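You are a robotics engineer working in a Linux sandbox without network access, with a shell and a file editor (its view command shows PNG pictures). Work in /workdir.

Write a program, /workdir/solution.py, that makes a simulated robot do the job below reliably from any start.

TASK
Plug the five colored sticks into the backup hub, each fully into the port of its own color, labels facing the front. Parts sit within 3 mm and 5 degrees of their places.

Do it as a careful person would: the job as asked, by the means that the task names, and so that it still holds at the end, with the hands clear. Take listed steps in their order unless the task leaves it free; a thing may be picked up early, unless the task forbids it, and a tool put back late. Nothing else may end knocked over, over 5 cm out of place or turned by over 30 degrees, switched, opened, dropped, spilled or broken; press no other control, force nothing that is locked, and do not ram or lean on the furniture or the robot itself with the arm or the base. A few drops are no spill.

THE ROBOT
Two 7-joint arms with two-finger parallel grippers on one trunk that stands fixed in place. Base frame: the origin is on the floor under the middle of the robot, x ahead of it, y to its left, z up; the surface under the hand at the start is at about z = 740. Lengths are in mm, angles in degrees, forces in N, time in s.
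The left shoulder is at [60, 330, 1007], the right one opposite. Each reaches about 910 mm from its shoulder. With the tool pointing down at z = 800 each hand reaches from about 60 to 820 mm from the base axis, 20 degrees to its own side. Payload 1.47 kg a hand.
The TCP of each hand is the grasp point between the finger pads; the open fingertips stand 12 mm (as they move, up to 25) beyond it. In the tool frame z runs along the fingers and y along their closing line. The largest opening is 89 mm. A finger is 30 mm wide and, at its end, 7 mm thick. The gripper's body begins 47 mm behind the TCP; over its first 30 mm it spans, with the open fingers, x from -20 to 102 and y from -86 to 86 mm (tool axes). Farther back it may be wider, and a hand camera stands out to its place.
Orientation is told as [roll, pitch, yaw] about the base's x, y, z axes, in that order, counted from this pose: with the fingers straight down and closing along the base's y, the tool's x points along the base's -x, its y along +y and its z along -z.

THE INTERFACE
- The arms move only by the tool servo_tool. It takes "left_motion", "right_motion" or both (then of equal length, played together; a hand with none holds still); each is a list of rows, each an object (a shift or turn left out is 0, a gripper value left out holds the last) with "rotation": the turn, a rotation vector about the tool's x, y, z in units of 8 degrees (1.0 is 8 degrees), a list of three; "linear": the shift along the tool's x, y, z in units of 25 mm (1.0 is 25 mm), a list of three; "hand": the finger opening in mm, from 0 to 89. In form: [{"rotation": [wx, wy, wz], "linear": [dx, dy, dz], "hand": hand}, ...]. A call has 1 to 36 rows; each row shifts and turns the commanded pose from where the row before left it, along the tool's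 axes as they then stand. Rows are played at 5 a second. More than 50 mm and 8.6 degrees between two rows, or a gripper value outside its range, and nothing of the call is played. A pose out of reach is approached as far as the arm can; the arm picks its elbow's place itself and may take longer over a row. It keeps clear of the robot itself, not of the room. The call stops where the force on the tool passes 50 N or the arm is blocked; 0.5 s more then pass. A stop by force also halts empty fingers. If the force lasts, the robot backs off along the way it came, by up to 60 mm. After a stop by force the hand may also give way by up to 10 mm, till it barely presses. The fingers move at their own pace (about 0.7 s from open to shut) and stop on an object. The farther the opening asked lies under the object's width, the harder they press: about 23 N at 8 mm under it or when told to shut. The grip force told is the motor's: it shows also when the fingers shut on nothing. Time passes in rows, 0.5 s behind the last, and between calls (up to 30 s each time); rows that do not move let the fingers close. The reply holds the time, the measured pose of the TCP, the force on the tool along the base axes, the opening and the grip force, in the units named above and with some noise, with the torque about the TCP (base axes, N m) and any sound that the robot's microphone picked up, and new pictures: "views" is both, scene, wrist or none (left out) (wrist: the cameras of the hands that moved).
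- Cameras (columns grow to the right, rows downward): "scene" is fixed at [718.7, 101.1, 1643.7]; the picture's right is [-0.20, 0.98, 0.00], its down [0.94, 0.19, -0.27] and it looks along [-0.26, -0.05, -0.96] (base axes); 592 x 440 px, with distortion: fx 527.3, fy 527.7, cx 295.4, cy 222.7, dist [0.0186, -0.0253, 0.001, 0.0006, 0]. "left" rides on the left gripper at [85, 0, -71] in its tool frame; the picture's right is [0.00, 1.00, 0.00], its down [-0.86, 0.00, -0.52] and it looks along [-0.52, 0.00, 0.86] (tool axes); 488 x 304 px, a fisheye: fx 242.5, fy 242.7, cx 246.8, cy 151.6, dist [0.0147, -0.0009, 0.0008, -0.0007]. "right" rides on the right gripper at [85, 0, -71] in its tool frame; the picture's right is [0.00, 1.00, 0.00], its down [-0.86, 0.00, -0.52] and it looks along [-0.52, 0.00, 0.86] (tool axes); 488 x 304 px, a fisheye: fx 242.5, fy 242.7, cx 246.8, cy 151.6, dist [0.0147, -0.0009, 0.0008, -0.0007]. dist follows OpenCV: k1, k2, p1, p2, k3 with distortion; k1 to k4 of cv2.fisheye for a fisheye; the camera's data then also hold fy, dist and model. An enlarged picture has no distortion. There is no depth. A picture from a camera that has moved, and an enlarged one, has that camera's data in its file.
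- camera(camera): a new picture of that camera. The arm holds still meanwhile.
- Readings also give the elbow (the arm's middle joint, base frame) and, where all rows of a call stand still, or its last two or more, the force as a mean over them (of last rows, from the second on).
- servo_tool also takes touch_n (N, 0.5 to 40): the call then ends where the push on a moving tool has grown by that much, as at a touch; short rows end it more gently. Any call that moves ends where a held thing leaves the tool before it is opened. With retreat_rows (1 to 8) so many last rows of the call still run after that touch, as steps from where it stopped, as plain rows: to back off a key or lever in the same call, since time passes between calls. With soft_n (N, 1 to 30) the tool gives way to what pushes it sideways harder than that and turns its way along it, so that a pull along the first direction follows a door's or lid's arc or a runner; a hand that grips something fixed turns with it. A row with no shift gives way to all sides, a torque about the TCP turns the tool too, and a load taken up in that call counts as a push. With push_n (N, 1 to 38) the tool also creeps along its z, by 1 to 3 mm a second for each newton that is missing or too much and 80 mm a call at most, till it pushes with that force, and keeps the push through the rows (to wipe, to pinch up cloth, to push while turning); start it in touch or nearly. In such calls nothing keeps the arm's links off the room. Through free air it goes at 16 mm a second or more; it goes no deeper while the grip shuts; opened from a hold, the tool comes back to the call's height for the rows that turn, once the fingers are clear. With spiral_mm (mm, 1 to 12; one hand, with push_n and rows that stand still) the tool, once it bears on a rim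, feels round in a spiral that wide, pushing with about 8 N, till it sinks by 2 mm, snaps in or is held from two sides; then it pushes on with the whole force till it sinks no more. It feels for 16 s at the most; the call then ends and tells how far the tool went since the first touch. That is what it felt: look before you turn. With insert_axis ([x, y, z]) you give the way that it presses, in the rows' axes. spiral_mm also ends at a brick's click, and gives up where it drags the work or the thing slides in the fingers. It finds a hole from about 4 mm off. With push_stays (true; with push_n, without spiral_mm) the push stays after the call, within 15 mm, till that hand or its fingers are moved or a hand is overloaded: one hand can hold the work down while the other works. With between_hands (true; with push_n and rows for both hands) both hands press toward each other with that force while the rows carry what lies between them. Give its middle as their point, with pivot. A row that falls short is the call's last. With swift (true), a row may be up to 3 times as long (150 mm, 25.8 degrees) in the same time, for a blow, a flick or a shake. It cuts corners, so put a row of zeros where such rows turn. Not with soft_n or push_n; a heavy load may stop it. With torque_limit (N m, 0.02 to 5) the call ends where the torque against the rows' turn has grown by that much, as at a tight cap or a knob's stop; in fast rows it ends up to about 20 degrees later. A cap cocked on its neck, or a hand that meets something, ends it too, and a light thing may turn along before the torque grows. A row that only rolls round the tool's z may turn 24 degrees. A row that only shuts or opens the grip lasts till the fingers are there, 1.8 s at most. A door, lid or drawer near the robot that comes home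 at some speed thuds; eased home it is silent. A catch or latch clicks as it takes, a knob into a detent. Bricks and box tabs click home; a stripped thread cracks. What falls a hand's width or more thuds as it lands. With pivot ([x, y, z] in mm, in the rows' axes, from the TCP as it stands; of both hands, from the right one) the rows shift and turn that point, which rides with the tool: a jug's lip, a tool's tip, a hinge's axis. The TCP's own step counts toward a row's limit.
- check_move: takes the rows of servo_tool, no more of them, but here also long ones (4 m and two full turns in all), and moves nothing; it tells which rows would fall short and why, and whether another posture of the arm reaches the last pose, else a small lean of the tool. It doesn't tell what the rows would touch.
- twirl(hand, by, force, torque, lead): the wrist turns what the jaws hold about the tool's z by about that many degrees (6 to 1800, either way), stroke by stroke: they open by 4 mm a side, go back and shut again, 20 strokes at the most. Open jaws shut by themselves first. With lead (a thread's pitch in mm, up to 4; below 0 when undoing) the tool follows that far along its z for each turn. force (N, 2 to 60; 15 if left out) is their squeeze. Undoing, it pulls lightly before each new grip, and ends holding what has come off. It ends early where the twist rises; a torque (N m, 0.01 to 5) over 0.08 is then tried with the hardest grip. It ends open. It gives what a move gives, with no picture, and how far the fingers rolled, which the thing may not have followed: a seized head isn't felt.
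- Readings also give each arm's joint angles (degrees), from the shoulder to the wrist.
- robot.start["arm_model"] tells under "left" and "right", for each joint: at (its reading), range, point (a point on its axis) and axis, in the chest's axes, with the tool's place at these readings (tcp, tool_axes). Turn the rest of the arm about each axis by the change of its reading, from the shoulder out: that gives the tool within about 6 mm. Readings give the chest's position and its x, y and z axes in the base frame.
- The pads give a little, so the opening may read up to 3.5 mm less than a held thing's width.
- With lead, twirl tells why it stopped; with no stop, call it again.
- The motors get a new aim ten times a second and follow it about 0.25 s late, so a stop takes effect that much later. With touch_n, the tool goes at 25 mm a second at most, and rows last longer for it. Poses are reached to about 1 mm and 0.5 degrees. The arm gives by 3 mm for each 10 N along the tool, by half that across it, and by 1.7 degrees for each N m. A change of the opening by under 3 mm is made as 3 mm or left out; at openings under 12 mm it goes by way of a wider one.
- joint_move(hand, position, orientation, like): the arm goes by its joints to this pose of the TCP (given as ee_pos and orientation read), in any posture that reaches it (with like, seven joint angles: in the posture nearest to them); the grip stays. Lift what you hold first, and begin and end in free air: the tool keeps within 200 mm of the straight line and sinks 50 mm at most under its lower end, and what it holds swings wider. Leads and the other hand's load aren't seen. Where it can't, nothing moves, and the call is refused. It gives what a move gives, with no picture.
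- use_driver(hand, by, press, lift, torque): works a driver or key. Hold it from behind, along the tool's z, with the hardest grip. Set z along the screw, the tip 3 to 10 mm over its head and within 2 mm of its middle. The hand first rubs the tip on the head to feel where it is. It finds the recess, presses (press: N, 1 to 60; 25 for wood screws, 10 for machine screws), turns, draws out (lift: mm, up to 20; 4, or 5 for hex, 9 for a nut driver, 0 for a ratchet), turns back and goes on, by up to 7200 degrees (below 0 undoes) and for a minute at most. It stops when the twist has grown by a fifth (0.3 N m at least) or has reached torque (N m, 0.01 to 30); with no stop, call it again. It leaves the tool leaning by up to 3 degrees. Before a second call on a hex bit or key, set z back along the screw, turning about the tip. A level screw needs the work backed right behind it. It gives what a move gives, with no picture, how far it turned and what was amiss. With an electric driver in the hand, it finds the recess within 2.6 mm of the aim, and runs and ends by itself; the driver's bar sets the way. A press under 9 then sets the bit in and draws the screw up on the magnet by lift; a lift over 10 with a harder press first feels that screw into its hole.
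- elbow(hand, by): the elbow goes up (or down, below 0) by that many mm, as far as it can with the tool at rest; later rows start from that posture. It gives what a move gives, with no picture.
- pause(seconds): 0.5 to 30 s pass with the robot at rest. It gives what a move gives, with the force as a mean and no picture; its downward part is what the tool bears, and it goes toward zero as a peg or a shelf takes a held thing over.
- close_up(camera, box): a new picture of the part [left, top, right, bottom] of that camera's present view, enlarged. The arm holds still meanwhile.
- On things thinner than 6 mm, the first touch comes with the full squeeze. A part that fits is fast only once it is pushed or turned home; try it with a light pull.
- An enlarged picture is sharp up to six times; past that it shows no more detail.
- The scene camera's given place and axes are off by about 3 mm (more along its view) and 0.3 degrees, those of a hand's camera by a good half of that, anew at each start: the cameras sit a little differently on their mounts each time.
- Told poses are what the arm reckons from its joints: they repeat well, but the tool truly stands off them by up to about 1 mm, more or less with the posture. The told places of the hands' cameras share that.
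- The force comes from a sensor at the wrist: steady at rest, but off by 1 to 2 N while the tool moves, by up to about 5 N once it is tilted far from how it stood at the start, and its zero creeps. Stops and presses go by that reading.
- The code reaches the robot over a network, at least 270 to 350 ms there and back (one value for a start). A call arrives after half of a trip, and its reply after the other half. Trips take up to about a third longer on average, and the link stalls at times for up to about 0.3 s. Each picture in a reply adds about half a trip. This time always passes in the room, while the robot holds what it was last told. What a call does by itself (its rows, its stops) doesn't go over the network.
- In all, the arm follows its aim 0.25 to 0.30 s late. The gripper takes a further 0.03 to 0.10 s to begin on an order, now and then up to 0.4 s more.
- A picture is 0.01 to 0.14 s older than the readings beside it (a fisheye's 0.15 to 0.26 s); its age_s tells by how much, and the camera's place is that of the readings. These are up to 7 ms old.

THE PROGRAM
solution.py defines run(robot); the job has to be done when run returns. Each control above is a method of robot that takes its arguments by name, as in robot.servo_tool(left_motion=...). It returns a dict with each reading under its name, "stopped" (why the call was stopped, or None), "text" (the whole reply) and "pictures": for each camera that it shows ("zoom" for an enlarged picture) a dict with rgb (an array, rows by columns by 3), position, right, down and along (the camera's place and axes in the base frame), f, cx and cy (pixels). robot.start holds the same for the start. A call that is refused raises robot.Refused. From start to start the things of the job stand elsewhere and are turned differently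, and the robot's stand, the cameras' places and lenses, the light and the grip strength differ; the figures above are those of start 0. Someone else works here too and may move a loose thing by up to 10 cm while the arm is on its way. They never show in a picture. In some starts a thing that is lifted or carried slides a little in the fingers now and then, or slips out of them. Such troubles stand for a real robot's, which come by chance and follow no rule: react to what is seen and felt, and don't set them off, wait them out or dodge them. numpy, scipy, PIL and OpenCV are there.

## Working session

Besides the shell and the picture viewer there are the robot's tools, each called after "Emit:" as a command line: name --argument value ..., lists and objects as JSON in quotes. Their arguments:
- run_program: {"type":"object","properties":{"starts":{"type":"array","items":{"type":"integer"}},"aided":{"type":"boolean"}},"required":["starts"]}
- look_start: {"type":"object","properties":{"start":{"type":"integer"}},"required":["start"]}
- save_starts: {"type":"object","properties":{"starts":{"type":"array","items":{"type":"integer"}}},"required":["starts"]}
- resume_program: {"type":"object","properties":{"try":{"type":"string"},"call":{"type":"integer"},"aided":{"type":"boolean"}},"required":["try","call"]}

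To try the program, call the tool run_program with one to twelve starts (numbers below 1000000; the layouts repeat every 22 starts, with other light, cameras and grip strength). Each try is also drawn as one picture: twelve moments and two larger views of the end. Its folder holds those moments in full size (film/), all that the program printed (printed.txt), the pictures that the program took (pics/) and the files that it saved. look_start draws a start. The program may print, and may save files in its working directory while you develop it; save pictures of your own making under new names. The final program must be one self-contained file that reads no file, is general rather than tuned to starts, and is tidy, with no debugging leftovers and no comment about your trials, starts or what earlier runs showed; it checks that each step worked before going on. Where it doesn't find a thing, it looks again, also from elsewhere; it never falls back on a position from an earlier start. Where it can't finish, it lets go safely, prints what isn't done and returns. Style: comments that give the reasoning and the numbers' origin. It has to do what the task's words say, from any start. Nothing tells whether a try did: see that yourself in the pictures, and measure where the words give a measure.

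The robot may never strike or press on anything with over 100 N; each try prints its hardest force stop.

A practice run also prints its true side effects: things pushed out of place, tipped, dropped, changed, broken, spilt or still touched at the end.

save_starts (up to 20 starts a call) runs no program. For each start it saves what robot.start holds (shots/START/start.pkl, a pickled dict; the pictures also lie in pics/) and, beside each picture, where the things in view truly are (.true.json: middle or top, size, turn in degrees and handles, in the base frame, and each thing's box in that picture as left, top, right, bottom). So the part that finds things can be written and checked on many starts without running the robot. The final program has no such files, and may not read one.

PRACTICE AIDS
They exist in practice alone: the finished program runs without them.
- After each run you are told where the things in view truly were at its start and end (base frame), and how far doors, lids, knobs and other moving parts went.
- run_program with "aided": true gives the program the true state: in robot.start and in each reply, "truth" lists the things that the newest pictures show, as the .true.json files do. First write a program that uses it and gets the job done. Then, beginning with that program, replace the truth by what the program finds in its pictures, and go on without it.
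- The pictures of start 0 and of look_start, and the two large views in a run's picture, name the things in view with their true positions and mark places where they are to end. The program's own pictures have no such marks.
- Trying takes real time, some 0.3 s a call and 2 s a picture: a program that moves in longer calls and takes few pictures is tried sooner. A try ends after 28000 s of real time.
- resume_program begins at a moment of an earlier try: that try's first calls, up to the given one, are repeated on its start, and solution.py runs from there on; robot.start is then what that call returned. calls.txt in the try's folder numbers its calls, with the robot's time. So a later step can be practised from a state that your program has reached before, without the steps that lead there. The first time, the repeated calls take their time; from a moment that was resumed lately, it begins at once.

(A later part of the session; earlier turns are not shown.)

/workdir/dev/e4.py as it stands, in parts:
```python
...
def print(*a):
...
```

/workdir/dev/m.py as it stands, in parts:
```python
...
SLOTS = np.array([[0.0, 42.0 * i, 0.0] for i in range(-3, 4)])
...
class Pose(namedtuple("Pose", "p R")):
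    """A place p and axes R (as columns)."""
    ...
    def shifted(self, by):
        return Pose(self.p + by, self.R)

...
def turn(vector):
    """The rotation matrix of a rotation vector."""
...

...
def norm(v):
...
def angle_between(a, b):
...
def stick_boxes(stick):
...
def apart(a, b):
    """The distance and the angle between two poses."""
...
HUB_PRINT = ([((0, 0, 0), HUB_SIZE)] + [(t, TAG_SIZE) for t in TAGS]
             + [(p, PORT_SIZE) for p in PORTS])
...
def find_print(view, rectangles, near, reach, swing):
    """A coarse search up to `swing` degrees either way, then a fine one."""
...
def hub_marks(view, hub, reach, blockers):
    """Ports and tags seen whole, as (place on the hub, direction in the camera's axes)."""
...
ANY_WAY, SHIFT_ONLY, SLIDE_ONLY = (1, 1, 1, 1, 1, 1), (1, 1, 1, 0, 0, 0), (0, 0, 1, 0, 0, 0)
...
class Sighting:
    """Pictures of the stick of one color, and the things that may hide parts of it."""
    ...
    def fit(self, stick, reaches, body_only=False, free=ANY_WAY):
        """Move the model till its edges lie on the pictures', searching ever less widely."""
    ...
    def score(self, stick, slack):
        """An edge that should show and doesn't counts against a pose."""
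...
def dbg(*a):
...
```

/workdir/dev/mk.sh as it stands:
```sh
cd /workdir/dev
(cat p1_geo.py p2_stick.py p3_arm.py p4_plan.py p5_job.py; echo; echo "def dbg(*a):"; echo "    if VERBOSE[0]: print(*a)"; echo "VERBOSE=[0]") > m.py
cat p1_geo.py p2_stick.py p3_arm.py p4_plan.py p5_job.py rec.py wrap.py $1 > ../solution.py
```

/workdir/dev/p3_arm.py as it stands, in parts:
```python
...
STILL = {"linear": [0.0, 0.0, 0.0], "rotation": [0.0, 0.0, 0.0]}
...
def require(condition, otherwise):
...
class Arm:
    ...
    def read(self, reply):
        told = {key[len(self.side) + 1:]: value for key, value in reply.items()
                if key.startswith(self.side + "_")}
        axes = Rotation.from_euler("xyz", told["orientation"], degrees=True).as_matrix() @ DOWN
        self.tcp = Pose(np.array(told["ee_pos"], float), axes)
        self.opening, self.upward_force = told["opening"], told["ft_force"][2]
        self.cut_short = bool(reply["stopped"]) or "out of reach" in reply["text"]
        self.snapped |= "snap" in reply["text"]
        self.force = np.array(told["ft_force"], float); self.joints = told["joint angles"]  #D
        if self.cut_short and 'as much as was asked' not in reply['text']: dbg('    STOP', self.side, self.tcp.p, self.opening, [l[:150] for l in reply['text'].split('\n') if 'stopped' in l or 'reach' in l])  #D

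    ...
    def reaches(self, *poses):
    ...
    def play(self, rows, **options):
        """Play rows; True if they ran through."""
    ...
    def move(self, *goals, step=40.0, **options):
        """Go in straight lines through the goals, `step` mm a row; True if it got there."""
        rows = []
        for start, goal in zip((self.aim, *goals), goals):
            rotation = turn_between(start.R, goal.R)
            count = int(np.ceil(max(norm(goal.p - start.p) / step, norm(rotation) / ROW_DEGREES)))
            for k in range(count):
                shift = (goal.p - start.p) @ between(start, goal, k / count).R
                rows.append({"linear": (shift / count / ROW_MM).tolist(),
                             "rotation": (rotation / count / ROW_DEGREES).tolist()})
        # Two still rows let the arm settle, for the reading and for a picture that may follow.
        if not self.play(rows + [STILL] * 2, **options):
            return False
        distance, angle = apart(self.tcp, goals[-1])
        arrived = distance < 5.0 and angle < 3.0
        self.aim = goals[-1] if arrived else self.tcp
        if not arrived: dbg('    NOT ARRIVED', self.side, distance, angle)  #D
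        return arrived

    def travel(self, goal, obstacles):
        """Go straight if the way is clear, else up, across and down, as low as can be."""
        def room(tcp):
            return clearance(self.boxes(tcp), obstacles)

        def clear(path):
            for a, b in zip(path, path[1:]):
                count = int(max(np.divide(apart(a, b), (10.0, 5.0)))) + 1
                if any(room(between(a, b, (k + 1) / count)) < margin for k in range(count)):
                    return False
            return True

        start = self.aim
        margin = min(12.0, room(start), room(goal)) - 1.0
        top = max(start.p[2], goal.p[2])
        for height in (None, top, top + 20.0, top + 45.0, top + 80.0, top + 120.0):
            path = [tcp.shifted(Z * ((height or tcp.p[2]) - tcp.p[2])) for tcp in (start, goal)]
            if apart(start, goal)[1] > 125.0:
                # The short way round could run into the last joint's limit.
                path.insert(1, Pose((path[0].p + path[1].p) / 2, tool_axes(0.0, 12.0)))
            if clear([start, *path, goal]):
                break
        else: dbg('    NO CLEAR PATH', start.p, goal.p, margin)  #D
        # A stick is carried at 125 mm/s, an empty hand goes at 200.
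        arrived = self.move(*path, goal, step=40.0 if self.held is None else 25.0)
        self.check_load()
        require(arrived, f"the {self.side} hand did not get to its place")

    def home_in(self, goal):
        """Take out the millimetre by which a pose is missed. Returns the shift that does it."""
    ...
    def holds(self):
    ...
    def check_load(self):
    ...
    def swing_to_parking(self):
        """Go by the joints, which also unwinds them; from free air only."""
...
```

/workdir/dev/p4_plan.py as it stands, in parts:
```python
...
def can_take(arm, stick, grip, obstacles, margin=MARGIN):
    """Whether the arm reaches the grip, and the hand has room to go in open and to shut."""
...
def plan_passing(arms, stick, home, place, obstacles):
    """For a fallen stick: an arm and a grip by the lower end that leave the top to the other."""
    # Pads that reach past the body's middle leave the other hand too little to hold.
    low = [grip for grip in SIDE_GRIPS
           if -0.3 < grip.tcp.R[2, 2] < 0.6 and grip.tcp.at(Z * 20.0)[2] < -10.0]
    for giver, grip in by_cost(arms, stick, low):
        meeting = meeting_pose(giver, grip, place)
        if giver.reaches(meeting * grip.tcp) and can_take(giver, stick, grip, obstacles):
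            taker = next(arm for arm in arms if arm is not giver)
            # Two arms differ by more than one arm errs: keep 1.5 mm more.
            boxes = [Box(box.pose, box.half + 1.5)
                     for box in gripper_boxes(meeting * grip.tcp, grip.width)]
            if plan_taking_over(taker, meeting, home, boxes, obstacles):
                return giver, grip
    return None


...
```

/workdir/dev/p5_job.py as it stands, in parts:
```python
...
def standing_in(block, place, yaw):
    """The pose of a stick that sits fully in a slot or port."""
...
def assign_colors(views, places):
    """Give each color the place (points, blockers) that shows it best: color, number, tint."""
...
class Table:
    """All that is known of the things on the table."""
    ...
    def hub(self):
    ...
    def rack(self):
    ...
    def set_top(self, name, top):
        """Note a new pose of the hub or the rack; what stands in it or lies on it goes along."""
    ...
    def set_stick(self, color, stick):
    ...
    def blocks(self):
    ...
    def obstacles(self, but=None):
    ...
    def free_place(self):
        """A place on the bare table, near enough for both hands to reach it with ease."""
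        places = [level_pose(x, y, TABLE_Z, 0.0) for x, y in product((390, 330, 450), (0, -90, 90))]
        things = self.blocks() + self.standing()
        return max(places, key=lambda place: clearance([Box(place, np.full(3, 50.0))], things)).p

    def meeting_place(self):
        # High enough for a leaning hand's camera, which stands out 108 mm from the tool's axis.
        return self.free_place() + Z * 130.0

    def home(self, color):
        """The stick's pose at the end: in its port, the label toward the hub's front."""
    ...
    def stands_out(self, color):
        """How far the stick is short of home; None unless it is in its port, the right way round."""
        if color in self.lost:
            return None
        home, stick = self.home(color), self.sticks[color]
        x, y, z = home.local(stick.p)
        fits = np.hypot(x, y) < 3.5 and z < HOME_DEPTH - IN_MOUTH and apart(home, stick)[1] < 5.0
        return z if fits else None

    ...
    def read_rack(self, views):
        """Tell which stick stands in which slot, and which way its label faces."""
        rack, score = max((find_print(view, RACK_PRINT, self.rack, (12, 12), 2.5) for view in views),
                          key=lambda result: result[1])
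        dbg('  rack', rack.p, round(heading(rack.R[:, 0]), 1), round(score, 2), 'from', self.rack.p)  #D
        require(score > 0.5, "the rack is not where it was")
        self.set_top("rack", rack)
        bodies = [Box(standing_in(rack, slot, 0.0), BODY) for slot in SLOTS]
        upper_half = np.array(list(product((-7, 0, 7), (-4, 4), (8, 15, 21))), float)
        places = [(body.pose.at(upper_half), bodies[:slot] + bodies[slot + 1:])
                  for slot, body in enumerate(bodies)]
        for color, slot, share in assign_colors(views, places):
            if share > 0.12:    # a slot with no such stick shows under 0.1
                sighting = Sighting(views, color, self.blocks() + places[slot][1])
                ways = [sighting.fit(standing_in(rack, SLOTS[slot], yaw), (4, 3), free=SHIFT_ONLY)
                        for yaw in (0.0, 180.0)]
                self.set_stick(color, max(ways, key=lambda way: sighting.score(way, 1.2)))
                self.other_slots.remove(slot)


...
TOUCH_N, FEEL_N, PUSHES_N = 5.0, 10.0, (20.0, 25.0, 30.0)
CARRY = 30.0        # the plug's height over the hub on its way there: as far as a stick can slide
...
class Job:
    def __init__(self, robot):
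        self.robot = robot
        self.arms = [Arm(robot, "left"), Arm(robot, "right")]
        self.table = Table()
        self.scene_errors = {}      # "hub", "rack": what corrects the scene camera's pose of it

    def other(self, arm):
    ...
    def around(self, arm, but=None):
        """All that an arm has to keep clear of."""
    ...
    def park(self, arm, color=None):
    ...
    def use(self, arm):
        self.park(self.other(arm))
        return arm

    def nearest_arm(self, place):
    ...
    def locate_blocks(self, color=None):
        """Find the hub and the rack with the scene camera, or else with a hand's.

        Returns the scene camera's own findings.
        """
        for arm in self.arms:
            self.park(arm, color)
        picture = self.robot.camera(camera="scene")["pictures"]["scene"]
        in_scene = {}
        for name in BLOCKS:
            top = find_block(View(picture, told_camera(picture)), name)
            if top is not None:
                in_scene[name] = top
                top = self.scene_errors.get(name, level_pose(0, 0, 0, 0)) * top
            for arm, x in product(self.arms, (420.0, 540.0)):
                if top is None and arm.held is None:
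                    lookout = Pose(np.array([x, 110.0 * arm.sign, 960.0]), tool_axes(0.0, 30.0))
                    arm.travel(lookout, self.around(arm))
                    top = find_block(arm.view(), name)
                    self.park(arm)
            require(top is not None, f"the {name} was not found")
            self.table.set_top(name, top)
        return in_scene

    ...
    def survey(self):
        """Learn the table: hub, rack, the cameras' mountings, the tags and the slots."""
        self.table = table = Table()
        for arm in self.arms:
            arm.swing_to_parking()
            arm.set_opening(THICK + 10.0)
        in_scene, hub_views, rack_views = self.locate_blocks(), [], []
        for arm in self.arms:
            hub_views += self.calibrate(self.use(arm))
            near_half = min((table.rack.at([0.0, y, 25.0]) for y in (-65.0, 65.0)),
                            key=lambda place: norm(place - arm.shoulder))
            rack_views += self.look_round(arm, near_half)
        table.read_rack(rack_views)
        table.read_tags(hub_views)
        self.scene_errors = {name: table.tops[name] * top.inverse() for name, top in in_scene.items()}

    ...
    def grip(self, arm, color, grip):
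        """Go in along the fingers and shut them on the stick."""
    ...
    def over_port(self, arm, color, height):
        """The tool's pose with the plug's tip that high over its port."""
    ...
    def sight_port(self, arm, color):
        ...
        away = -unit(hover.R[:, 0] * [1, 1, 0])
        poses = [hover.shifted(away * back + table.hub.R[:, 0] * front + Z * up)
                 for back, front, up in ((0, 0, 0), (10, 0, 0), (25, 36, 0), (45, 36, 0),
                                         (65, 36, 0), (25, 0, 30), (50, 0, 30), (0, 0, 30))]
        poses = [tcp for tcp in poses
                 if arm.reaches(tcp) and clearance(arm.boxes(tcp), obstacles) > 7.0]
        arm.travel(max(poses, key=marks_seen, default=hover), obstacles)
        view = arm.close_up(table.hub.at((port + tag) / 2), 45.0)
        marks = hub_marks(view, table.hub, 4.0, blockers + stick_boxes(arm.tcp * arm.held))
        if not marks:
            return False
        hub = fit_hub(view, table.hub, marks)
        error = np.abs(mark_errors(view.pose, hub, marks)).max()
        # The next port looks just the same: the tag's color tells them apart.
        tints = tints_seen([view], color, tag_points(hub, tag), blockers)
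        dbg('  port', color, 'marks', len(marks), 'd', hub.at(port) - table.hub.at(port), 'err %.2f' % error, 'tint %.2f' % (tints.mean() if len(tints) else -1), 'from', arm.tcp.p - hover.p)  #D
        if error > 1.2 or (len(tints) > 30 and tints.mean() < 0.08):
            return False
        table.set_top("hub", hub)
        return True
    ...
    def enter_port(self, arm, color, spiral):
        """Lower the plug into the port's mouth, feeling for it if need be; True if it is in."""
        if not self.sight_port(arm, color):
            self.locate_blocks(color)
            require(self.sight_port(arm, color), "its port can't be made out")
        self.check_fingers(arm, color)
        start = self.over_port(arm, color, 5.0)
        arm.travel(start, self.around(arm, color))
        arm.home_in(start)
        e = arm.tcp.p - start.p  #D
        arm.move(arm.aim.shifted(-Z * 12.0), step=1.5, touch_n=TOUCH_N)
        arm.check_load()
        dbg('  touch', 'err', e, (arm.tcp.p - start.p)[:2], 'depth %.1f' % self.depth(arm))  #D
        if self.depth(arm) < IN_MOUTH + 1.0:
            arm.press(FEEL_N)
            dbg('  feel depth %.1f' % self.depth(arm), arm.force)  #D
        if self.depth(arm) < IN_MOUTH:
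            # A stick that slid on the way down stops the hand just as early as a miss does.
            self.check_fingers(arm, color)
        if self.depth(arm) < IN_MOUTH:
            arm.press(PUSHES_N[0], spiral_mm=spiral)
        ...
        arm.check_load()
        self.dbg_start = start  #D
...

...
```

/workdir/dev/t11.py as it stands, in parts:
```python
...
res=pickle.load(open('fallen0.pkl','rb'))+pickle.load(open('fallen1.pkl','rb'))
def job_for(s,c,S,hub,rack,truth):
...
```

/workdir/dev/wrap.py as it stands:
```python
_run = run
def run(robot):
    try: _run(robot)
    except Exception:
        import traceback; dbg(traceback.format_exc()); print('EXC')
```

View /workdir/runs/014_start8/film.png

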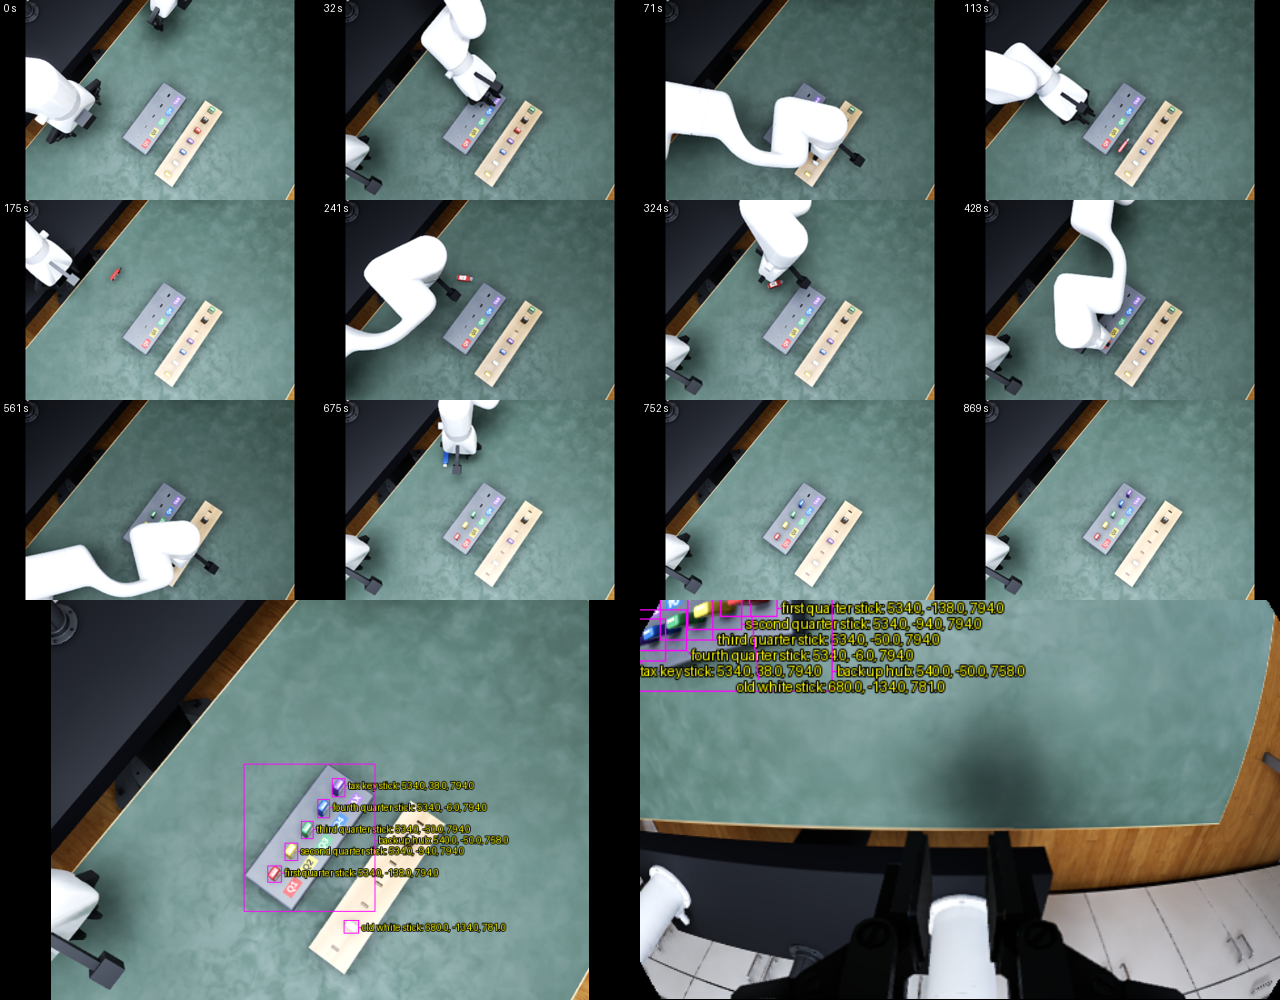

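```bash
cd /workdir/dev; cat > ed.py <<'E'
class F:
    def __init__(s,n): s.n='/workdir/dev/'+n; s.s=open(s.n).read()
    def sub(s,a,b):
        assert s.s.count(a)==1,(s.s.count(a),a); s.s=s.s.replace(a,b); return s
    def cut(s,a,b,new):
        i=s.s.index(a); j=s.s.index(b,i); s.s=s.s[:i]+new+s.s[j:]; return s
    def save(s): open(s.n,'w').write(s.s)
E
python - <<'E'
from ed import F
f=F('p3_arm.py')
f.sub('''        self.cut_short = bool''','''        # The arm picks its elbow's place itself, and work near the trunk drives it outward. From
        # there the shoulder's first joint runs into its end on the way across the table.
        self.wound_up = abs(told["joint angles"][2]) > 50.0
        self.cut_short = bool''')
f.save()
f=F('p4_plan.py')
f.sub("if giver.reaches(meeting * grip.tcp) and can_take(giver, stick, grip, obstacles):","if can_take(giver, meeting, grip, obstacles) and can_take(giver, stick, grip, obstacles):")
f.save()
f=F('p5_job.py')
f.sub('''        self.park(self.other(arm))
        return arm
''','''        """Get the other arm out of the way, and this one into a good posture."""
        self.park(self.other(arm))
        for each in self.arms:
            if each.wound_up and each.held is None:
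                self.park(each)
                each.swing_to_parking()
        return arm
''')
f.sub("np.full(3, 50.0)","np.full(3, 35.0)")
f.sub('''        # High enough for a leaning hand's camera, which stands out 108 mm from the tool's axis.
        return self.free_place() + Z * 130.0''','''        # Just high enough for a leaning hand's housing and camera to clear the table.
        return self.free_place() + Z * 85.0''')
f.sub('''        fits = np.hypot(x, y) < 3.5 and z''','''        # A stick that stands this low is in a port, and the next one is 44 mm away.
        fits = np.hypot(x, y) < 10.0 and z''')
f.sub('''            self.table.set_top(name, top)
        return in_scene''','''            # Within the scene camera's error it has not moved, and the closer look still holds.
            distance, angle = apart(top, self.table.tops.get(name, top))
            if name not in self.table.tops or distance > 6.0 or angle > 2.0:
                self.table.set_top(name, top)
            dbg('   located', name, round(distance, 1), round(angle, 1))  #D
        return in_scene''')
f.sub('''        marks = hub_marks(view, table.hub, 4.0, blockers + stick_boxes(arm.tcp * arm.held))
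        if not marks:
            return False
''','''        blockers += stick_boxes(arm.tcp * arm.held)
        marks = (hub_marks(view, table.hub, 4.0, blockers) or hub_marks(
            view, find_print(view, HUB_PRINT, table.hub, (12, 12), 2.5)[0], 3.0, blockers))
        if not marks:
            return False
''')
f.sub('''        arm.travel(start, self.around(arm, color))
        arm.home_in(start)
        e = arm.tcp.p - start.p  #D
        arm.move(arm.aim.shifted(-Z * 12.0), step=1.5, touch_n=TOUCH_N)
''','''        arm.travel(self.over_port(arm, color, CARRY), self.around(arm, color))
        e = None  #D
        if arm.move(start, step=5.0, touch_n=TOUCH_N):
            arm.home_in(start)
            e = arm.tcp.p - start.p  #D
            arm.move(arm.aim.shifted(-Z * 12.0), step=1.5, touch_n=TOUCH_N)
''')
f.sub("        self.scene_errors = {}      #","        self.dbg_start = self.arms[0].tcp  #D\n        self.scene_errors = {}      #")
f.sub("        self.table = table = Table()\n","        table = self.table = Table()\n")
f.save()
E
sh mk.sh; cat > t15.py <<'E'
from t11 import *
rng=np.random.default_rng(0); r=res[0]; 
for hx in (540,590):
  J=job_for(*r); d=np.array([hx-590,0,0]); J.set_top('hub',J.hub.shifted(d)); J.set_top('rack',J.rack.shifted(d)); c=r[1]
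  for roll,z in ((0,6),(180,6),(90,10),(-90,10)):
    out=[]
    for yaw in range(0,360,30):
        S=Pose(J.free_place()+Z*z,turn(Z*yaw)@turn(X*90)@turn(Z*roll)); J.sticks[c]=S
        p=plan_passing(J.arms,S,J.home(c),J.meeting_place(),J.obstacles(c))
        out.append('NONE' if not p else '%s%.0f'%(p[0].side[0],p[1].cost+0.4*angle_between((S*p[1].tcp).R[:,2],-Z)))
    print(hx,J.meeting_place(),roll,*out)
E
OMP_NUM_THREADS=1 python t15.py
```

```text
540 [390.  90. 825.] 0 l9 l9 l9 l9 l9 l9 l9 l9 l9 l9 l9 l9
540 [390.  90. 825.] 180 l9 l9 l9 l9 l9 l9 l9 l9 l9 l9 l9 l9
540 [390.  90. 825.] 90 l3 l3 l3 l3 l3 l3 l3 l3 l3 l3 l3 l3
540 [390.  90. 825.] -90 l3 l3 l3 l3 l3 l3 l3 l3 l3 l3 l3 l3
590 [390.  90. 825.] 0 l9 l9 l9 l9 l9 l9 l9 l9 l9 l9 l9 l9
590 [390.  90. 825.] 180 l9 l9 l9 l9 l9 l9 l9 l9 l9 l9 l9 l9
590 [390.  90. 825.] 90 l3 l3 l3 l3 l3 l3 l3 l3 l3 l3 l3 l3
590 [390.  90. 825.] -90 l3 l3 l3 l3 l3 l3 l3 l3 l3 l3 l3 l3
```

Emit:
run_program --starts '[8,15,16,17,18,19,20,21]' --aided true

```text
start 8: the program ran to its end; ended at 344 s after 192 calls; force stops 0; side effects: none; picture: runs/015_start8/film.png
truly, at the start (base frame, mm): first quarter stick middle [680.0, -8.0, 781.0], turned 0.0 degrees; second quarter stick middle [680.0, -176.0, 781.0], turned 180.0 degrees; third quarter stick middle [680.0, 76.0, 781.0], turned 180.0 degrees; fourth quarter stick middle [680.0, -92.0, 781.0], turned 0.0 degrees; tax key stick middle [680.0, -50.0, 781.0], turned 180.0 degrees; backup hub middle [540.0, -50.0, 758.0], turned 90.0 degrees; old white stick middle [680.0, -134.0, 781.0], turned 0.0 degrees; old black stick middle [680.0, 34.0, 781.0], turned 0.0 degrees; stick rack middle [680.0, -50.0, 752.0], turned 90.0 degrees
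truly, at the end (base frame, mm): first quarter stick middle [534.0, -138.0, 793.0], turned -90.0 degrees; second quarter stick middle [534.0, -94.0, 794.0], turned -90.0 degrees; third quarter stick middle [534.0, -50.0, 794.0], turned -90.0 degrees; fourth quarter stick middle [534.0, -6.0, 793.0], turned -90.0 degrees; tax key stick middle [534.0, 38.0, 794.0], turned -90.0 degrees; backup hub middle [540.0, -50.0, 758.0], turned 90.0 degrees; old white stick middle [680.0, -134.0, 781.0], turned 0.0 degrees
All five sticks sit home in their ports, with their labels to the front.

start 15: the program ran to its end; ended at 356 s after 196 calls; force stops 0; side effects: none; picture: runs/015_start15/film.png
truly, at the start (base frame, mm): first quarter stick middle [730.0, 42.0, 781.0], turned 0.0 degrees; second quarter stick middle [730.0, -126.0, 781.0], turned 180.0 degrees; third quarter stick middle [730.0, 126.0, 781.0], turned 180.0 degrees; fourth quarter stick middle [730.0, -42.0, 781.0], turned 0.0 degrees; tax key stick middle [730.0, 0.0, 781.0], turned 180.0 degrees; backup hub middle [590.0, 0.0, 758.0], turned 90.0 degrees; old white stick middle [730.0, -84.0, 781.0], turned 0.0 degrees; old black stick middle [730.0, 84.0, 781.0], turned 0.0 degrees
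truly, at the end (base frame, mm): first quarter stick middle [584.0, -88.0, 793.0], turned -91.0 degrees; second quarter stick middle [584.0, -44.0, 794.0], turned -90.0 degrees; third quarter stick middle [584.0, 0.0, 794.0], turned -90.0 degrees; fourth quarter stick middle [584.0, 44.0, 793.0], turned -90.0 degrees; tax key stick middle [584.0, 88.0, 794.0], turned -90.0 degrees; backup hub middle [590.0, 0.0, 758.0], turned 90.0 degrees
All five sticks sit home in their ports, with their labels to the front.

start 16: the program ran to its end; ended at 327 s after 189 calls; force stops 0; side effects: none; picture: runs/015_start16/film.png
truly, at the start (base frame, mm): first quarter stick middle [730.0, -58.0, 781.0], turned 0.0 degrees; second quarter stick middle [730.0, -226.0, 781.0], turned 180.0 degrees; third quarter stick middle [730.0, 26.0, 781.0], turned 180.0 degrees; fourth quarter stick middle [730.0, -142.0, 781.0], turned 0.0 degrees; tax key stick middle [730.0, -100.0, 781.0], turned 180.0 degrees; backup hub middle [590.0, -100.0, 758.0], turned 90.0 degrees; old black stick middle [730.0, -16.0, 781.0], turned 0.0 degrees
truly, at the end (base frame, mm): first quarter stick middle [584.0, -188.0, 794.0], turned -90.0 degrees; second quarter stick middle [584.0, -144.0, 794.0], turned -90.0 degrees; third quarter stick middle [584.0, -100.0, 794.0], turned -90.0 degrees; fourth quarter stick middle [584.0, -56.0, 794.0], turned -90.0 degrees; tax key stick middle [584.0, -12.0, 794.0], turned -90.0 degrees; backup hub middle [590.0, -100.0, 758.0], turned 90.0 degrees; old white stick middle [730.0, -184.0, 781.0], turned 0.0 degrees
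All five sticks sit home in their ports, with their labels to the front.

start 17: the program ran to its end; ended at 351 s after 193 calls; force stops 0; side effects: none; picture: runs/015_start17/film.png
truly, at the start (base frame, mm): first quarter stick middle [680.0, 42.0, 781.0], turned 0.0 degrees; second quarter stick middle [680.0, -126.0, 781.0], turned 180.0 degrees; third quarter stick middle [680.0, 126.0, 781.0], turned 180.0 degrees; fourth quarter stick middle [680.0, -42.0, 781.0], turned 0.0 degrees; tax key stick middle [680.0, 0.0, 781.0], turned 180.0 degrees; backup hub middle [540.0, 0.0, 758.0], turned 90.0 degrees; old black stick middle [680.0, 84.0, 781.0], turned 0.0 degrees; old white stick middle [680.0, -84.0, 781.0], turned 0.0 degrees; stick rack middle [680.0, 0.0, 752.0], turned 90.0 degrees
truly, at the end (base frame, mm): first quarter stick middle [534.0, -88.0, 793.0], turned -90.0 degrees; second quarter stick middle [534.0, -44.0, 794.0], turned -90.0 degrees; third quarter stick middle [534.0, 0.0, 794.0], turned -90.0 degrees; fourth quarter stick middle [534.0, 44.0, 793.0], turned -90.0 degrees; tax key stick middle [534.0, 88.0, 793.0], turned -90.0 degrees; old black stick middle [680.0, 84.0, 781.0], turned 0.0 degrees; backup hub middle [540.0, 0.0, 758.0], turned 90.0 degrees; old white stick middle [680.0, -84.0, 781.0], turned 0.0 degrees
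All five sticks sit home in their ports, with their labels to the front.

start 18: the program ran to its end; ended at 364 s after 197 calls; force stops 0; side effects: none; picture: runs/015_start18/film.png
truly, at the start (base frame, mm): first quarter stick middle [730.0, 42.0, 781.0], turned 0.0 degrees; second quarter stick middle [730.0, -126.0, 781.0], turned 180.0 degrees; third quarter stick middle [730.0, 126.0, 781.0], turned 180.0 degrees; fourth quarter stick middle [730.0, -42.0, 781.0], turned 0.0 degrees; tax key stick middle [730.0, 0.0, 781.0], turned 180.0 degrees; backup hub middle [590.0, 0.0, 758.0], turned 90.0 degrees; old white stick middle [730.0, -84.0, 781.0], turned 0.0 degrees; stick rack middle [730.0, 0.0, 752.0], turned 90.0 degrees; old black stick middle [730.0, 84.0, 781.0], turned 0.0 degrees
truly, at the end (base frame, mm): first quarter stick middle [584.0, -88.0, 794.0], turned -90.0 degrees; second quarter stick middle [584.0, -44.0, 794.0], turned -89.0 degrees; third quarter stick middle [584.0, 0.0, 794.0], turned -90.0 degrees; fourth quarter stick middle [584.0, 44.0, 794.0], turned -90.0 degrees; tax key stick middle [584.0, 88.0, 794.0], turned -89.0 degrees
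All five sticks sit home in their ports, with their labels to the front.

start 19: the program ran to its end; ended at 365 s after 195 calls; force stops 0; side effects: none; picture: runs/015_start19/film.png
truly, at the start (base frame, mm): first quarter stick middle [680.0, 42.0, 781.0], turned 0.0 degrees; second quarter stick middle [680.0, -126.0, 781.0], turned 180.0 degrees; third quarter stick middle [680.0, 126.0, 781.0], turned 180.0 degrees; fourth quarter stick middle [680.0, -42.0, 781.0], turned 0.0 degrees; tax key stick middle [680.0, 0.0, 781.0], turned 180.0 degrees; backup hub middle [540.0, 0.0, 758.0], turned 90.0 degrees; old black stick middle [680.0, 84.0, 781.0], turned 0.0 degrees; old white stick middle [680.0, -84.0, 781.0], turned 0.0 degrees; stick rack middle [680.0, 0.0, 752.0], turned 90.0 degrees
truly, at the end (base frame, mm): first quarter stick middle [534.0, -88.0, 794.0], turned -90.0 degrees; second quarter stick middle [534.0, -44.0, 794.0], turned -90.0 degrees; third quarter stick middle [534.0, -1.0, 794.0], turned -90.0 degrees; fourth quarter stick middle [533.0, 44.0, 794.0], turned -90.0 degrees; tax key stick middle [533.0, 88.0, 793.0], turned -89.0 degrees; old black stick middle [680.0, 84.0, 781.0], turned 0.0 degrees; old white stick middle [680.0, -84.0, 781.0], turned 0.0 degrees; backup hub middle [540.0, 0.0, 758.0], turned 90.0 degrees
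All five sticks sit home in their ports, with their labels to the front.

start 20: the program ran to its end; ended at 354 s after 197 calls; force stops 0; side effects: none; picture: runs/015_start20/film.png
truly, at the start (base frame, mm): first quarter stick middle [730.0, 42.0, 781.0], turned 0.0 degrees; second quarter stick middle [730.0, -126.0, 781.0], turned 180.0 degrees; third quarter stick middle [730.0, 126.0, 781.0], turned 180.0 degrees; fourth quarter stick middle [730.0, -42.0, 781.0], turned 0.0 degrees; tax key stick middle [730.0, 0.0, 781.0], turned 180.0 degrees; old white stick middle [730.0, -84.0, 781.0], turned 0.0 degrees; backup hub middle [590.0, 0.0, 758.0], turned 90.0 degrees; stick rack middle [730.0, 0.0, 752.0], turned 90.0 degrees
truly, at the end (base frame, mm): first quarter stick middle [584.0, -88.0, 793.0], turned -90.0 degrees; second quarter stick middle [584.0, -44.0, 794.0], turned -90.0 degrees; third quarter stick middle [584.0, 0.0, 794.0], turned -90.0 degrees; fourth quarter stick middle [584.0, 44.0, 793.0], turned -90.0 degrees; tax key stick middle [584.0, 88.0, 793.0], turned -89.0 degrees
All five sticks sit home in their ports, with their labels to the front.

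start 21: the program ran to its end; ended at 370 s after 197 calls; force stops 0; side effects: none; picture: runs/015_start21/film.png
truly, at the start (base frame, mm): first quarter stick middle [730.0, 42.0, 781.0], turned 0.0 degrees; second quarter stick middle [730.0, -126.0, 781.0], turned 180.0 degrees; third quarter stick middle [730.0, 126.0, 781.0], turned 180.0 degrees; fourth quarter stick middle [730.0, -42.0, 781.0], turned 0.0 degrees; tax key stick middle [730.0, 0.0, 781.0], turned 180.0 degrees; old white stick middle [730.0, -84.0, 781.0], turned 0.0 degrees; backup hub middle [590.0, 0.0, 758.0], turned 90.0 degrees; stick rack middle [730.0, 0.0, 752.0], turned 90.0 degrees; old black stick middle [730.0, 84.0, 781.0], turned 0.0 degrees
truly, at the end (base frame, mm): first quarter stick middle [584.0, -88.0, 793.0], turned -91.0 degrees; second quarter stick middle [584.0, -44.0, 794.0], turned -90.0 degrees; third quarter stick middle [584.0, 0.0, 794.0], turned -89.0 degrees; fourth quarter stick middle [584.0, 44.0, 793.0], turned -90.0 degrees; tax key stick middle [584.0, 88.0, 793.0], turned -90.0 degrees; backup hub middle [590.0, 0.0, 758.0], turned 90.0 degrees
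All five sticks sit home in their ports, with their labels to the front.
```

```bash
cd /workdir/dev; cat > dig.py <<'E'
import sys,glob,re,numpy as np
np.set_printoptions(precision=2,suppress=True,linewidth=200)
num=lambda l:[float(x) for x in re.findall(r'-?\d+\.?\d*(?:e-?\d+)?',l)]
A={}
def add(k,v,d): A.setdefault(k,[]).append((v,d.split('/')[-1]))
for d in sorted(sum((glob.glob('../runs/%s_*'%p) for p in sys.argv[1:]),[])):
    na=0
    for l in open(d+'/log.txt'):
        w=l.split(); n=num(l)
        if not w: continue
        if w[0]=='block': add('block '+w[1],n[-1],d)
        elif w[0]=='located' and n[0]>0: add('located dist '+w[1],n[0],d); add('located angle',n[1],d)
        elif w[0]=='cal': add('cal marks',n[-1],d)
        elif w[0]=='mount': add('mount err',n[-1],d)
        elif w[0]=='rack': add('rack score',n[4],d)
        elif w[0]=='assign': k='slots' if na%2==0 else 'tags'; na+=1; add(k+' min',min(n[5:10]),d); add(k+' other',n[10],d)
        elif w[0]=='certain': add('cert n',n[0],d); add('cert sup',n[1],d); add('cert col',n[2],d); add('flip lead',n[3]-max(n[4:]),d)
        elif w[0]=='fingers': add('slide',n[0],d); add('slide sup',n[2],d)
        elif w[0]=='SEAT': add('seat depth',n[0],d); add('seat x',n[1],d); add('seat y',n[2],d); add('snapped',w[-1]=='True',d)
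        elif w[0]=='pressed' and w[-1]=='True': add('snap force',n[0],d)
        elif w[0]=='port': add('port marks',n[0],d); add('port d',np.hypot(n[1],n[2]),d); add('port err',n[4],d); add('port tint',n[5],d)
        elif w[0]=='over': add('over z',n[2],d); add('over xy',np.hypot(n[0],n[1]),d)
        elif w[0]=='SPIRAL': add('spiral',np.hypot(n[1],n[2]),d)
        elif w[0]=='inspect': add('inspect d',np.linalg.norm(n[3:6]),d); add('inspect dz',n[5],d); add('inspect rot',np.linalg.norm(n[6:9]),d)
        elif w[0] in('NOT','NO','REPLAN','REFUSED','Traceback') or (w[0]=='STOP' and 'sank' not in l and 'held thing' not in l): print(d.split('/')[-1],l[:190].strip())
for k,v in A.items():
    x=np.array([a for a,_ in v],float); print('%-18s n %3d  min %.2f (%s) p5 %.2f med %.2f p95 %.2f max %.2f (%s)'%(k,len(x),x.min(),v[x.argmin()][1].replace('start',''),*np.percentile(x,[5,50,95]),x.max(),v[x.argmax()][1].replace('start','')))
E
python dig.py 015
```

```text
015_start19 NOT ARRIVED right 5.006511590173184 0.30478173835298344
block hub          n  16  min 0.53 (015_8) p5 0.55 med 0.61 p95 0.67 max 0.68 (015_21)
block rack         n  16  min 0.89 (015_15) p5 0.91 med 0.92 p95 0.93 max 0.93 (015_20)
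cal marks          n  48  min 3.00 (015_17) p5 4.00 med 6.00 p95 10.00 max 10.00 (015_15)
mount err          n  16  min 0.08 (015_8) p5 0.09 med 0.13 p95 0.20 max 0.21 (015_19)
rack score         n   8  min 0.84 (015_19) p5 0.84 med 0.86 p95 0.88 max 0.88 (015_16)
slots min          n   8  min 0.33 (015_19) p5 0.35 med 0.48 p95 0.51 max 0.51 (015_20)
slots other        n   8  min 0.06 (015_8) p5 0.07 med 0.11 p95 0.17 max 0.18 (015_18)
tags min           n   8  min 0.19 (015_15) p5 0.21 med 0.45 p95 0.62 max 0.62 (015_20)
tags other         n   8  min 0.00 (015_15) p5 0.00 med 0.00 p95 0.00 max 0.00 (015_15)
inspect d          n  80  min 0.12 (015_8) p5 0.29 med 0.76 p95 1.40 max 1.67 (015_20)
inspect dz         n  80  min -1.44 (015_16) p5 -0.79 med 0.16 p95 0.82 max 1.66 (015_20)
inspect rot        n  80  min 0.09 (015_20) p5 0.21 med 0.50 p95 0.83 max 1.16 (015_19)
cert n             n 120  min 92.00 (015_15) p5 102.90 med 112.00 p95 204.00 max 204.00 (015_15)
cert sup           n 120  min 0.49 (015_18) p5 0.55 med 0.78 p95 0.88 max 0.94 (015_18)
cert col           n 120  min 0.38 (015_16) p5 0.41 med 0.88 p95 0.98 max 0.99 (015_15)
flip lead          n 120  min 10.00 (015_16) p5 15.00 med 23.00 p95 42.00 max 49.00 (015_15)
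port marks         n  40  min 1.00 (015_17) p5 1.95 med 2.00 p95 2.00 max 2.00 (015_15)
port d             n  40  min 0.24 (015_20) p5 0.28 med 1.13 p95 1.86 max 2.16 (015_19)
port err           n  40  min 0.00 (015_17) p5 0.01 med 0.04 p95 0.10 max 0.14 (015_19)
port tint          n  40  min 0.62 (015_19) p5 0.71 med 0.80 p95 0.88 max 0.90 (015_18)
slide              n  45  min -0.90 (015_21) p5 -0.68 med 0.10 p95 3.24 max 14.70 (015_15)
slide sup          n  45  min 0.43 (015_21) p5 0.48 med 0.67 p95 0.86 max 0.89 (015_20)
snap force         n  40  min 20.00 (015_15) p5 20.00 med 20.00 p95 20.00 max 20.00 (015_15)
seat depth         n  40  min 8.30 (015_19) p5 10.38 med 11.35 p95 12.10 max 12.20 (015_15)
seat x             n  40  min -0.28 (015_20) p5 -0.22 med 0.22 p95 1.27 max 1.57 (015_19)
seat y             n  40  min -1.34 (015_21) p5 -0.69 med -0.36 p95 0.06 max 0.42 (015_18)
snapped            n  40  min 1.00 (015_15) p5 1.00 med 1.00 p95 1.00 max 1.00 (015_15)
located dist hub   n   8  min 0.50 (015_16) p5 0.64 med 1.60 p95 3.19 max 3.30 (015_20)
located angle      n  14  min 0.00 (015_15) p5 0.00 med 0.30 p95 0.90 max 1.10 (015_20)
located dist rack  n   6  min 0.10 (015_15) p5 0.10 med 0.10 p95 0.33 max 0.40 (015_19)
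over z             n  40  min 0.02 (015_17) p5 0.09 med 0.41 p95 0.89 max 1.05 (015_20)
over xy            n  40  min 0.24 (015_16) p5 0.32 med 0.96 p95 1.94 max 2.04 (015_8)
spiral             n   4  min 0.50 (015_19) p5 0.50 med 0.80 p95 1.49 max 1.56 (015_21)
```

```bash
cd /workdir/runs; grep -B7 -A3 'NOT ARR' 015_start19/log.txt | cut -c1-150; grep -h -B6 -A1 SPIRAL 015_*/log.txt | grep -v 'STOP\|pressed' | cut -c1-130; grep -h 'slid [1-9]' 015_*/log.txt; grep -h -B5 'SEAT.*depth [89]\.' 015_*/log.txt | cut -c1-130
```

```text
  SPIRAL depth 10.8 [-0.37 -0.33] [ 1.2  1.3 -7.6] True
  SEAT right blue depth 10.8 lateral (tool) [0.33 0.37] [ 1.2  1.3 -7.6] True
  inspect right blue [532.29  44.4  793.03] d [-0.44 -0.3   0.03] [ 0.5  -0.23  0.57] truth ([533.0, 44.0, 794.0], -90.0, 0)
    certain blue 106 sup 0.77 col 0.88 flips [50, 20, 24, 29]
plan purple direct right w 12/22 tcp [ 0.  0. 16.] z [-0.1   0.   -0.99] span 604 t 272.6
  inspect right purple [679.02  -0.14 781.43] d [-0.63  0.29  0.19] [ 0.08  0.29 -0.25] truth ([680.0, 0.0, 781.0], 180.0, 0)
    certain purple 108 sup 0.65 col 0.56 flips [38, 10, 13, 15]
    NOT ARRIVED right 5.006511590173184 0.30478173835298344
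  grip right err [ 0.08 -0.33 -0.66] trim [ 0.21 -0.08  0.41] opening 12.0 12.0 [0.2 0.4 1.5]
  port purple marks 2 d [-0.49 -1.79  0.  ] err 0.14 tint 0.77 from [ 0.07 -0.32 -0.27]
    fingers purple slid 1.8 n 15 mean 0.61
  touch err [0.03 0.24 0.3 ] [-0.17  0.24] depth 0.9
  feel depth 0.9 [ 0.  -0.2  0.4]
    fingers blue slid 0.6 n 15 mean 0.48
  SPIRAL depth 11.1 [ 0.23 -0.46] [-0.1 -0.2  0.6] True
  SEAT right blue depth 11.1 lateral (tool) [ 0.45 -0.23] [-0.1 -0.2  0.6] True
--
  touch err [ 1.11 -0.1   1.3 ] [ 0.91 -0.  ] depth -6.1
  feel depth -5.9 [0.3 0.6 0.3]
    fingers yellow slid 6.1 n 15 mean 0.58
  SPIRAL depth 10.9 [0.41 1.  ] [-0.6  1.   1.4] True
  SEAT right yellow depth 10.9 lateral (tool) [0.99 0.42] [-0.6  1.   1.4] True
--
  touch err [-0.07  0.17  0.35] [0.53 0.47] depth 0.3
  feel depth 0.4 [-0.2 -0.3  0.6]
    fingers blue slid 0.7 n 15 mean 0.84
  SPIRAL depth 10.8 [-0.37 -0.33] [ 1.2  1.3 -7.6] True
  SEAT right blue depth 10.8 lateral (tool) [0.33 0.37] [ 1.2  1.3 -7.6] True
--
  touch err [ 0.05 -0.72 -0.6 ] [-0.05 -0.32] depth 0.9
  feel depth 0.7 [-2.2  1.2  2.7]
    fingers green slid -0.8 n 15 mean 0.49
  SPIRAL depth 10.9 [-1.35  0.78] [ 0.9 -0.2  0.7] True
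  SEAT left green depth 10.9 lateral (tool) [ 0.8  -1.34] [ 0.9 -0.2  0.7] True
    fingers blue slid 2.2 n 15 mean 0.71
    fingers purple slid 14.7 n 15 mean 0.77
    fingers yellow slid 3.4 n 15 mean 0.72
    fingers yellow slid 6.1 n 15 mean 0.58
    fingers blue slid 2.6 n 15 mean 0.60
    fingers purple slid 1.8 n 15 mean 0.61
    fingers purple slid 2.5 n 15 mean 0.66
    fingers purple slid 1.8 n 15 mean 0.61
  touch err [-0.24 -0.13 -0.51] [-0.54  0.87] depth 1.3
    pressed 10.0 [532.2  88.3 825.7] [-3.  -2.2  9.7] False
  feel depth 3.3 [0.  2.9 0. ]
    pressed 20.0 [532.3  88.6 820.6] [-5.5 -5.  19.1] True
  SEAT right purple depth 8.3 lateral (tool) [ 1.57 -0.62] [-0.4  2.3  2.3] True
```

```bash
cd /workdir/dev; python - <<'E'
from ed import F
f=F('p3_arm.py')
f.cut('''        # Two still rows let''','''    def travel''','''        # Two still rows let the arm settle, for the reading and for a picture that may follow.
        if not self.play(rows + [STILL] * 2, **options):
            return False
        # Poses are missed by up to 2 mm. More than that is left over from a push or a stop.
        self.aim = goals[-1] if norm(self.tcp.p - goals[-1].p) < 3.0 else self.tcp
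        if self.aim is self.tcp: dbg('    short', self.side, apart(self.tcp, goals[-1]))  #D
        return True

''')
f.sub('`step` mm a row; True if it got there."""','`step` mm a row; True if nothing stopped it."""')
f.sub('''        arrived = self.move(*path, goal, step=40.0 if self.held is None else 25.0)
        self.check_load()
        require(arrived, f"the {self.side} hand did not get to its place")
''','''        free = self.move(*path, goal, step=40.0 if self.held is None else 25.0)
        if free and self.aim is not goal:
            free = self.move(goal, step=10.0)
        self.check_load()
        require(free and max(apart(self.tcp, goal)) < 5.0,
                f"the {self.side} hand did not get to its place")
''')
f.save()
f=F('p5_job.py')
f.cut('''        for color, slot, share in assign_colors(views, places):''','''

# ----''','''        for color, slot, _ in assign_colors(views, places):
            sighting = Sighting(views, color, self.blocks() + places[slot][1])
            ways = [sighting.fit(standing_in(rack, SLOTS[slot], yaw), (4, 3), free=SHIFT_ONLY)
                    for yaw in (0.0, 180.0)]
            self.set_stick(color, max(ways, key=lambda way: sighting.score(way, 1.2)))
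            self.other_slots.remove(slot)
''')
f.save()
E
cat > drop.py <<'E'

# development only: opens the fingers at random during carries, to exercise the recovery
class Dropper:
    def __init__(s, r):
        s._r = r; s.start = r.start; s.Refused = r.Refused; s.last = r.start; s.left = 3
        s.rng = np.random.default_rng(int(abs(r.start['left_ee_pos'][0] * 10 + r.start['pictures']['scene']['position'][0] * 100)) + SALT)
    def __getattr__(s, name): return getattr(s._r, name)
    def servo_tool(s, **k):
        sd = 'left' if 'left_motion' in k else 'right'; rows = k[sd + '_motion']; op = s.last[sd + '_opening']
        if len(k) == 1 and len(rows) > 6 and op > 8 and s.last[sd + '_finger_force'] > 10 and s.left and s.rng.random() < (0.6 if op < 13 else 0.25):
            s.left -= 1; i = int(s.rng.integers(0, len(rows) - 2))
            rows = [dict(r) for r in rows[:i + 3]]; rows[i]['hand'] = op + 8
            s._r.servo_tool(**{sd + '_motion': rows}); rep = dict(s._r.servo_tool(**{sd + '_motion': [dict(STILL, hand=0.)]}))
            rep['stopped'] = 'forced drop'; dbg('FORCED', i, len(k[sd + '_motion']), rep[sd + '_ee_pos'])
        else: rep = s._r.servo_tool(**k)
        s.last = rep
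        return rep
SALT = 0
_run2 = run
def run(robot): _run2(Dropper(robot))
E
sh mk.sh drop.py
```

```text
(no output)
```

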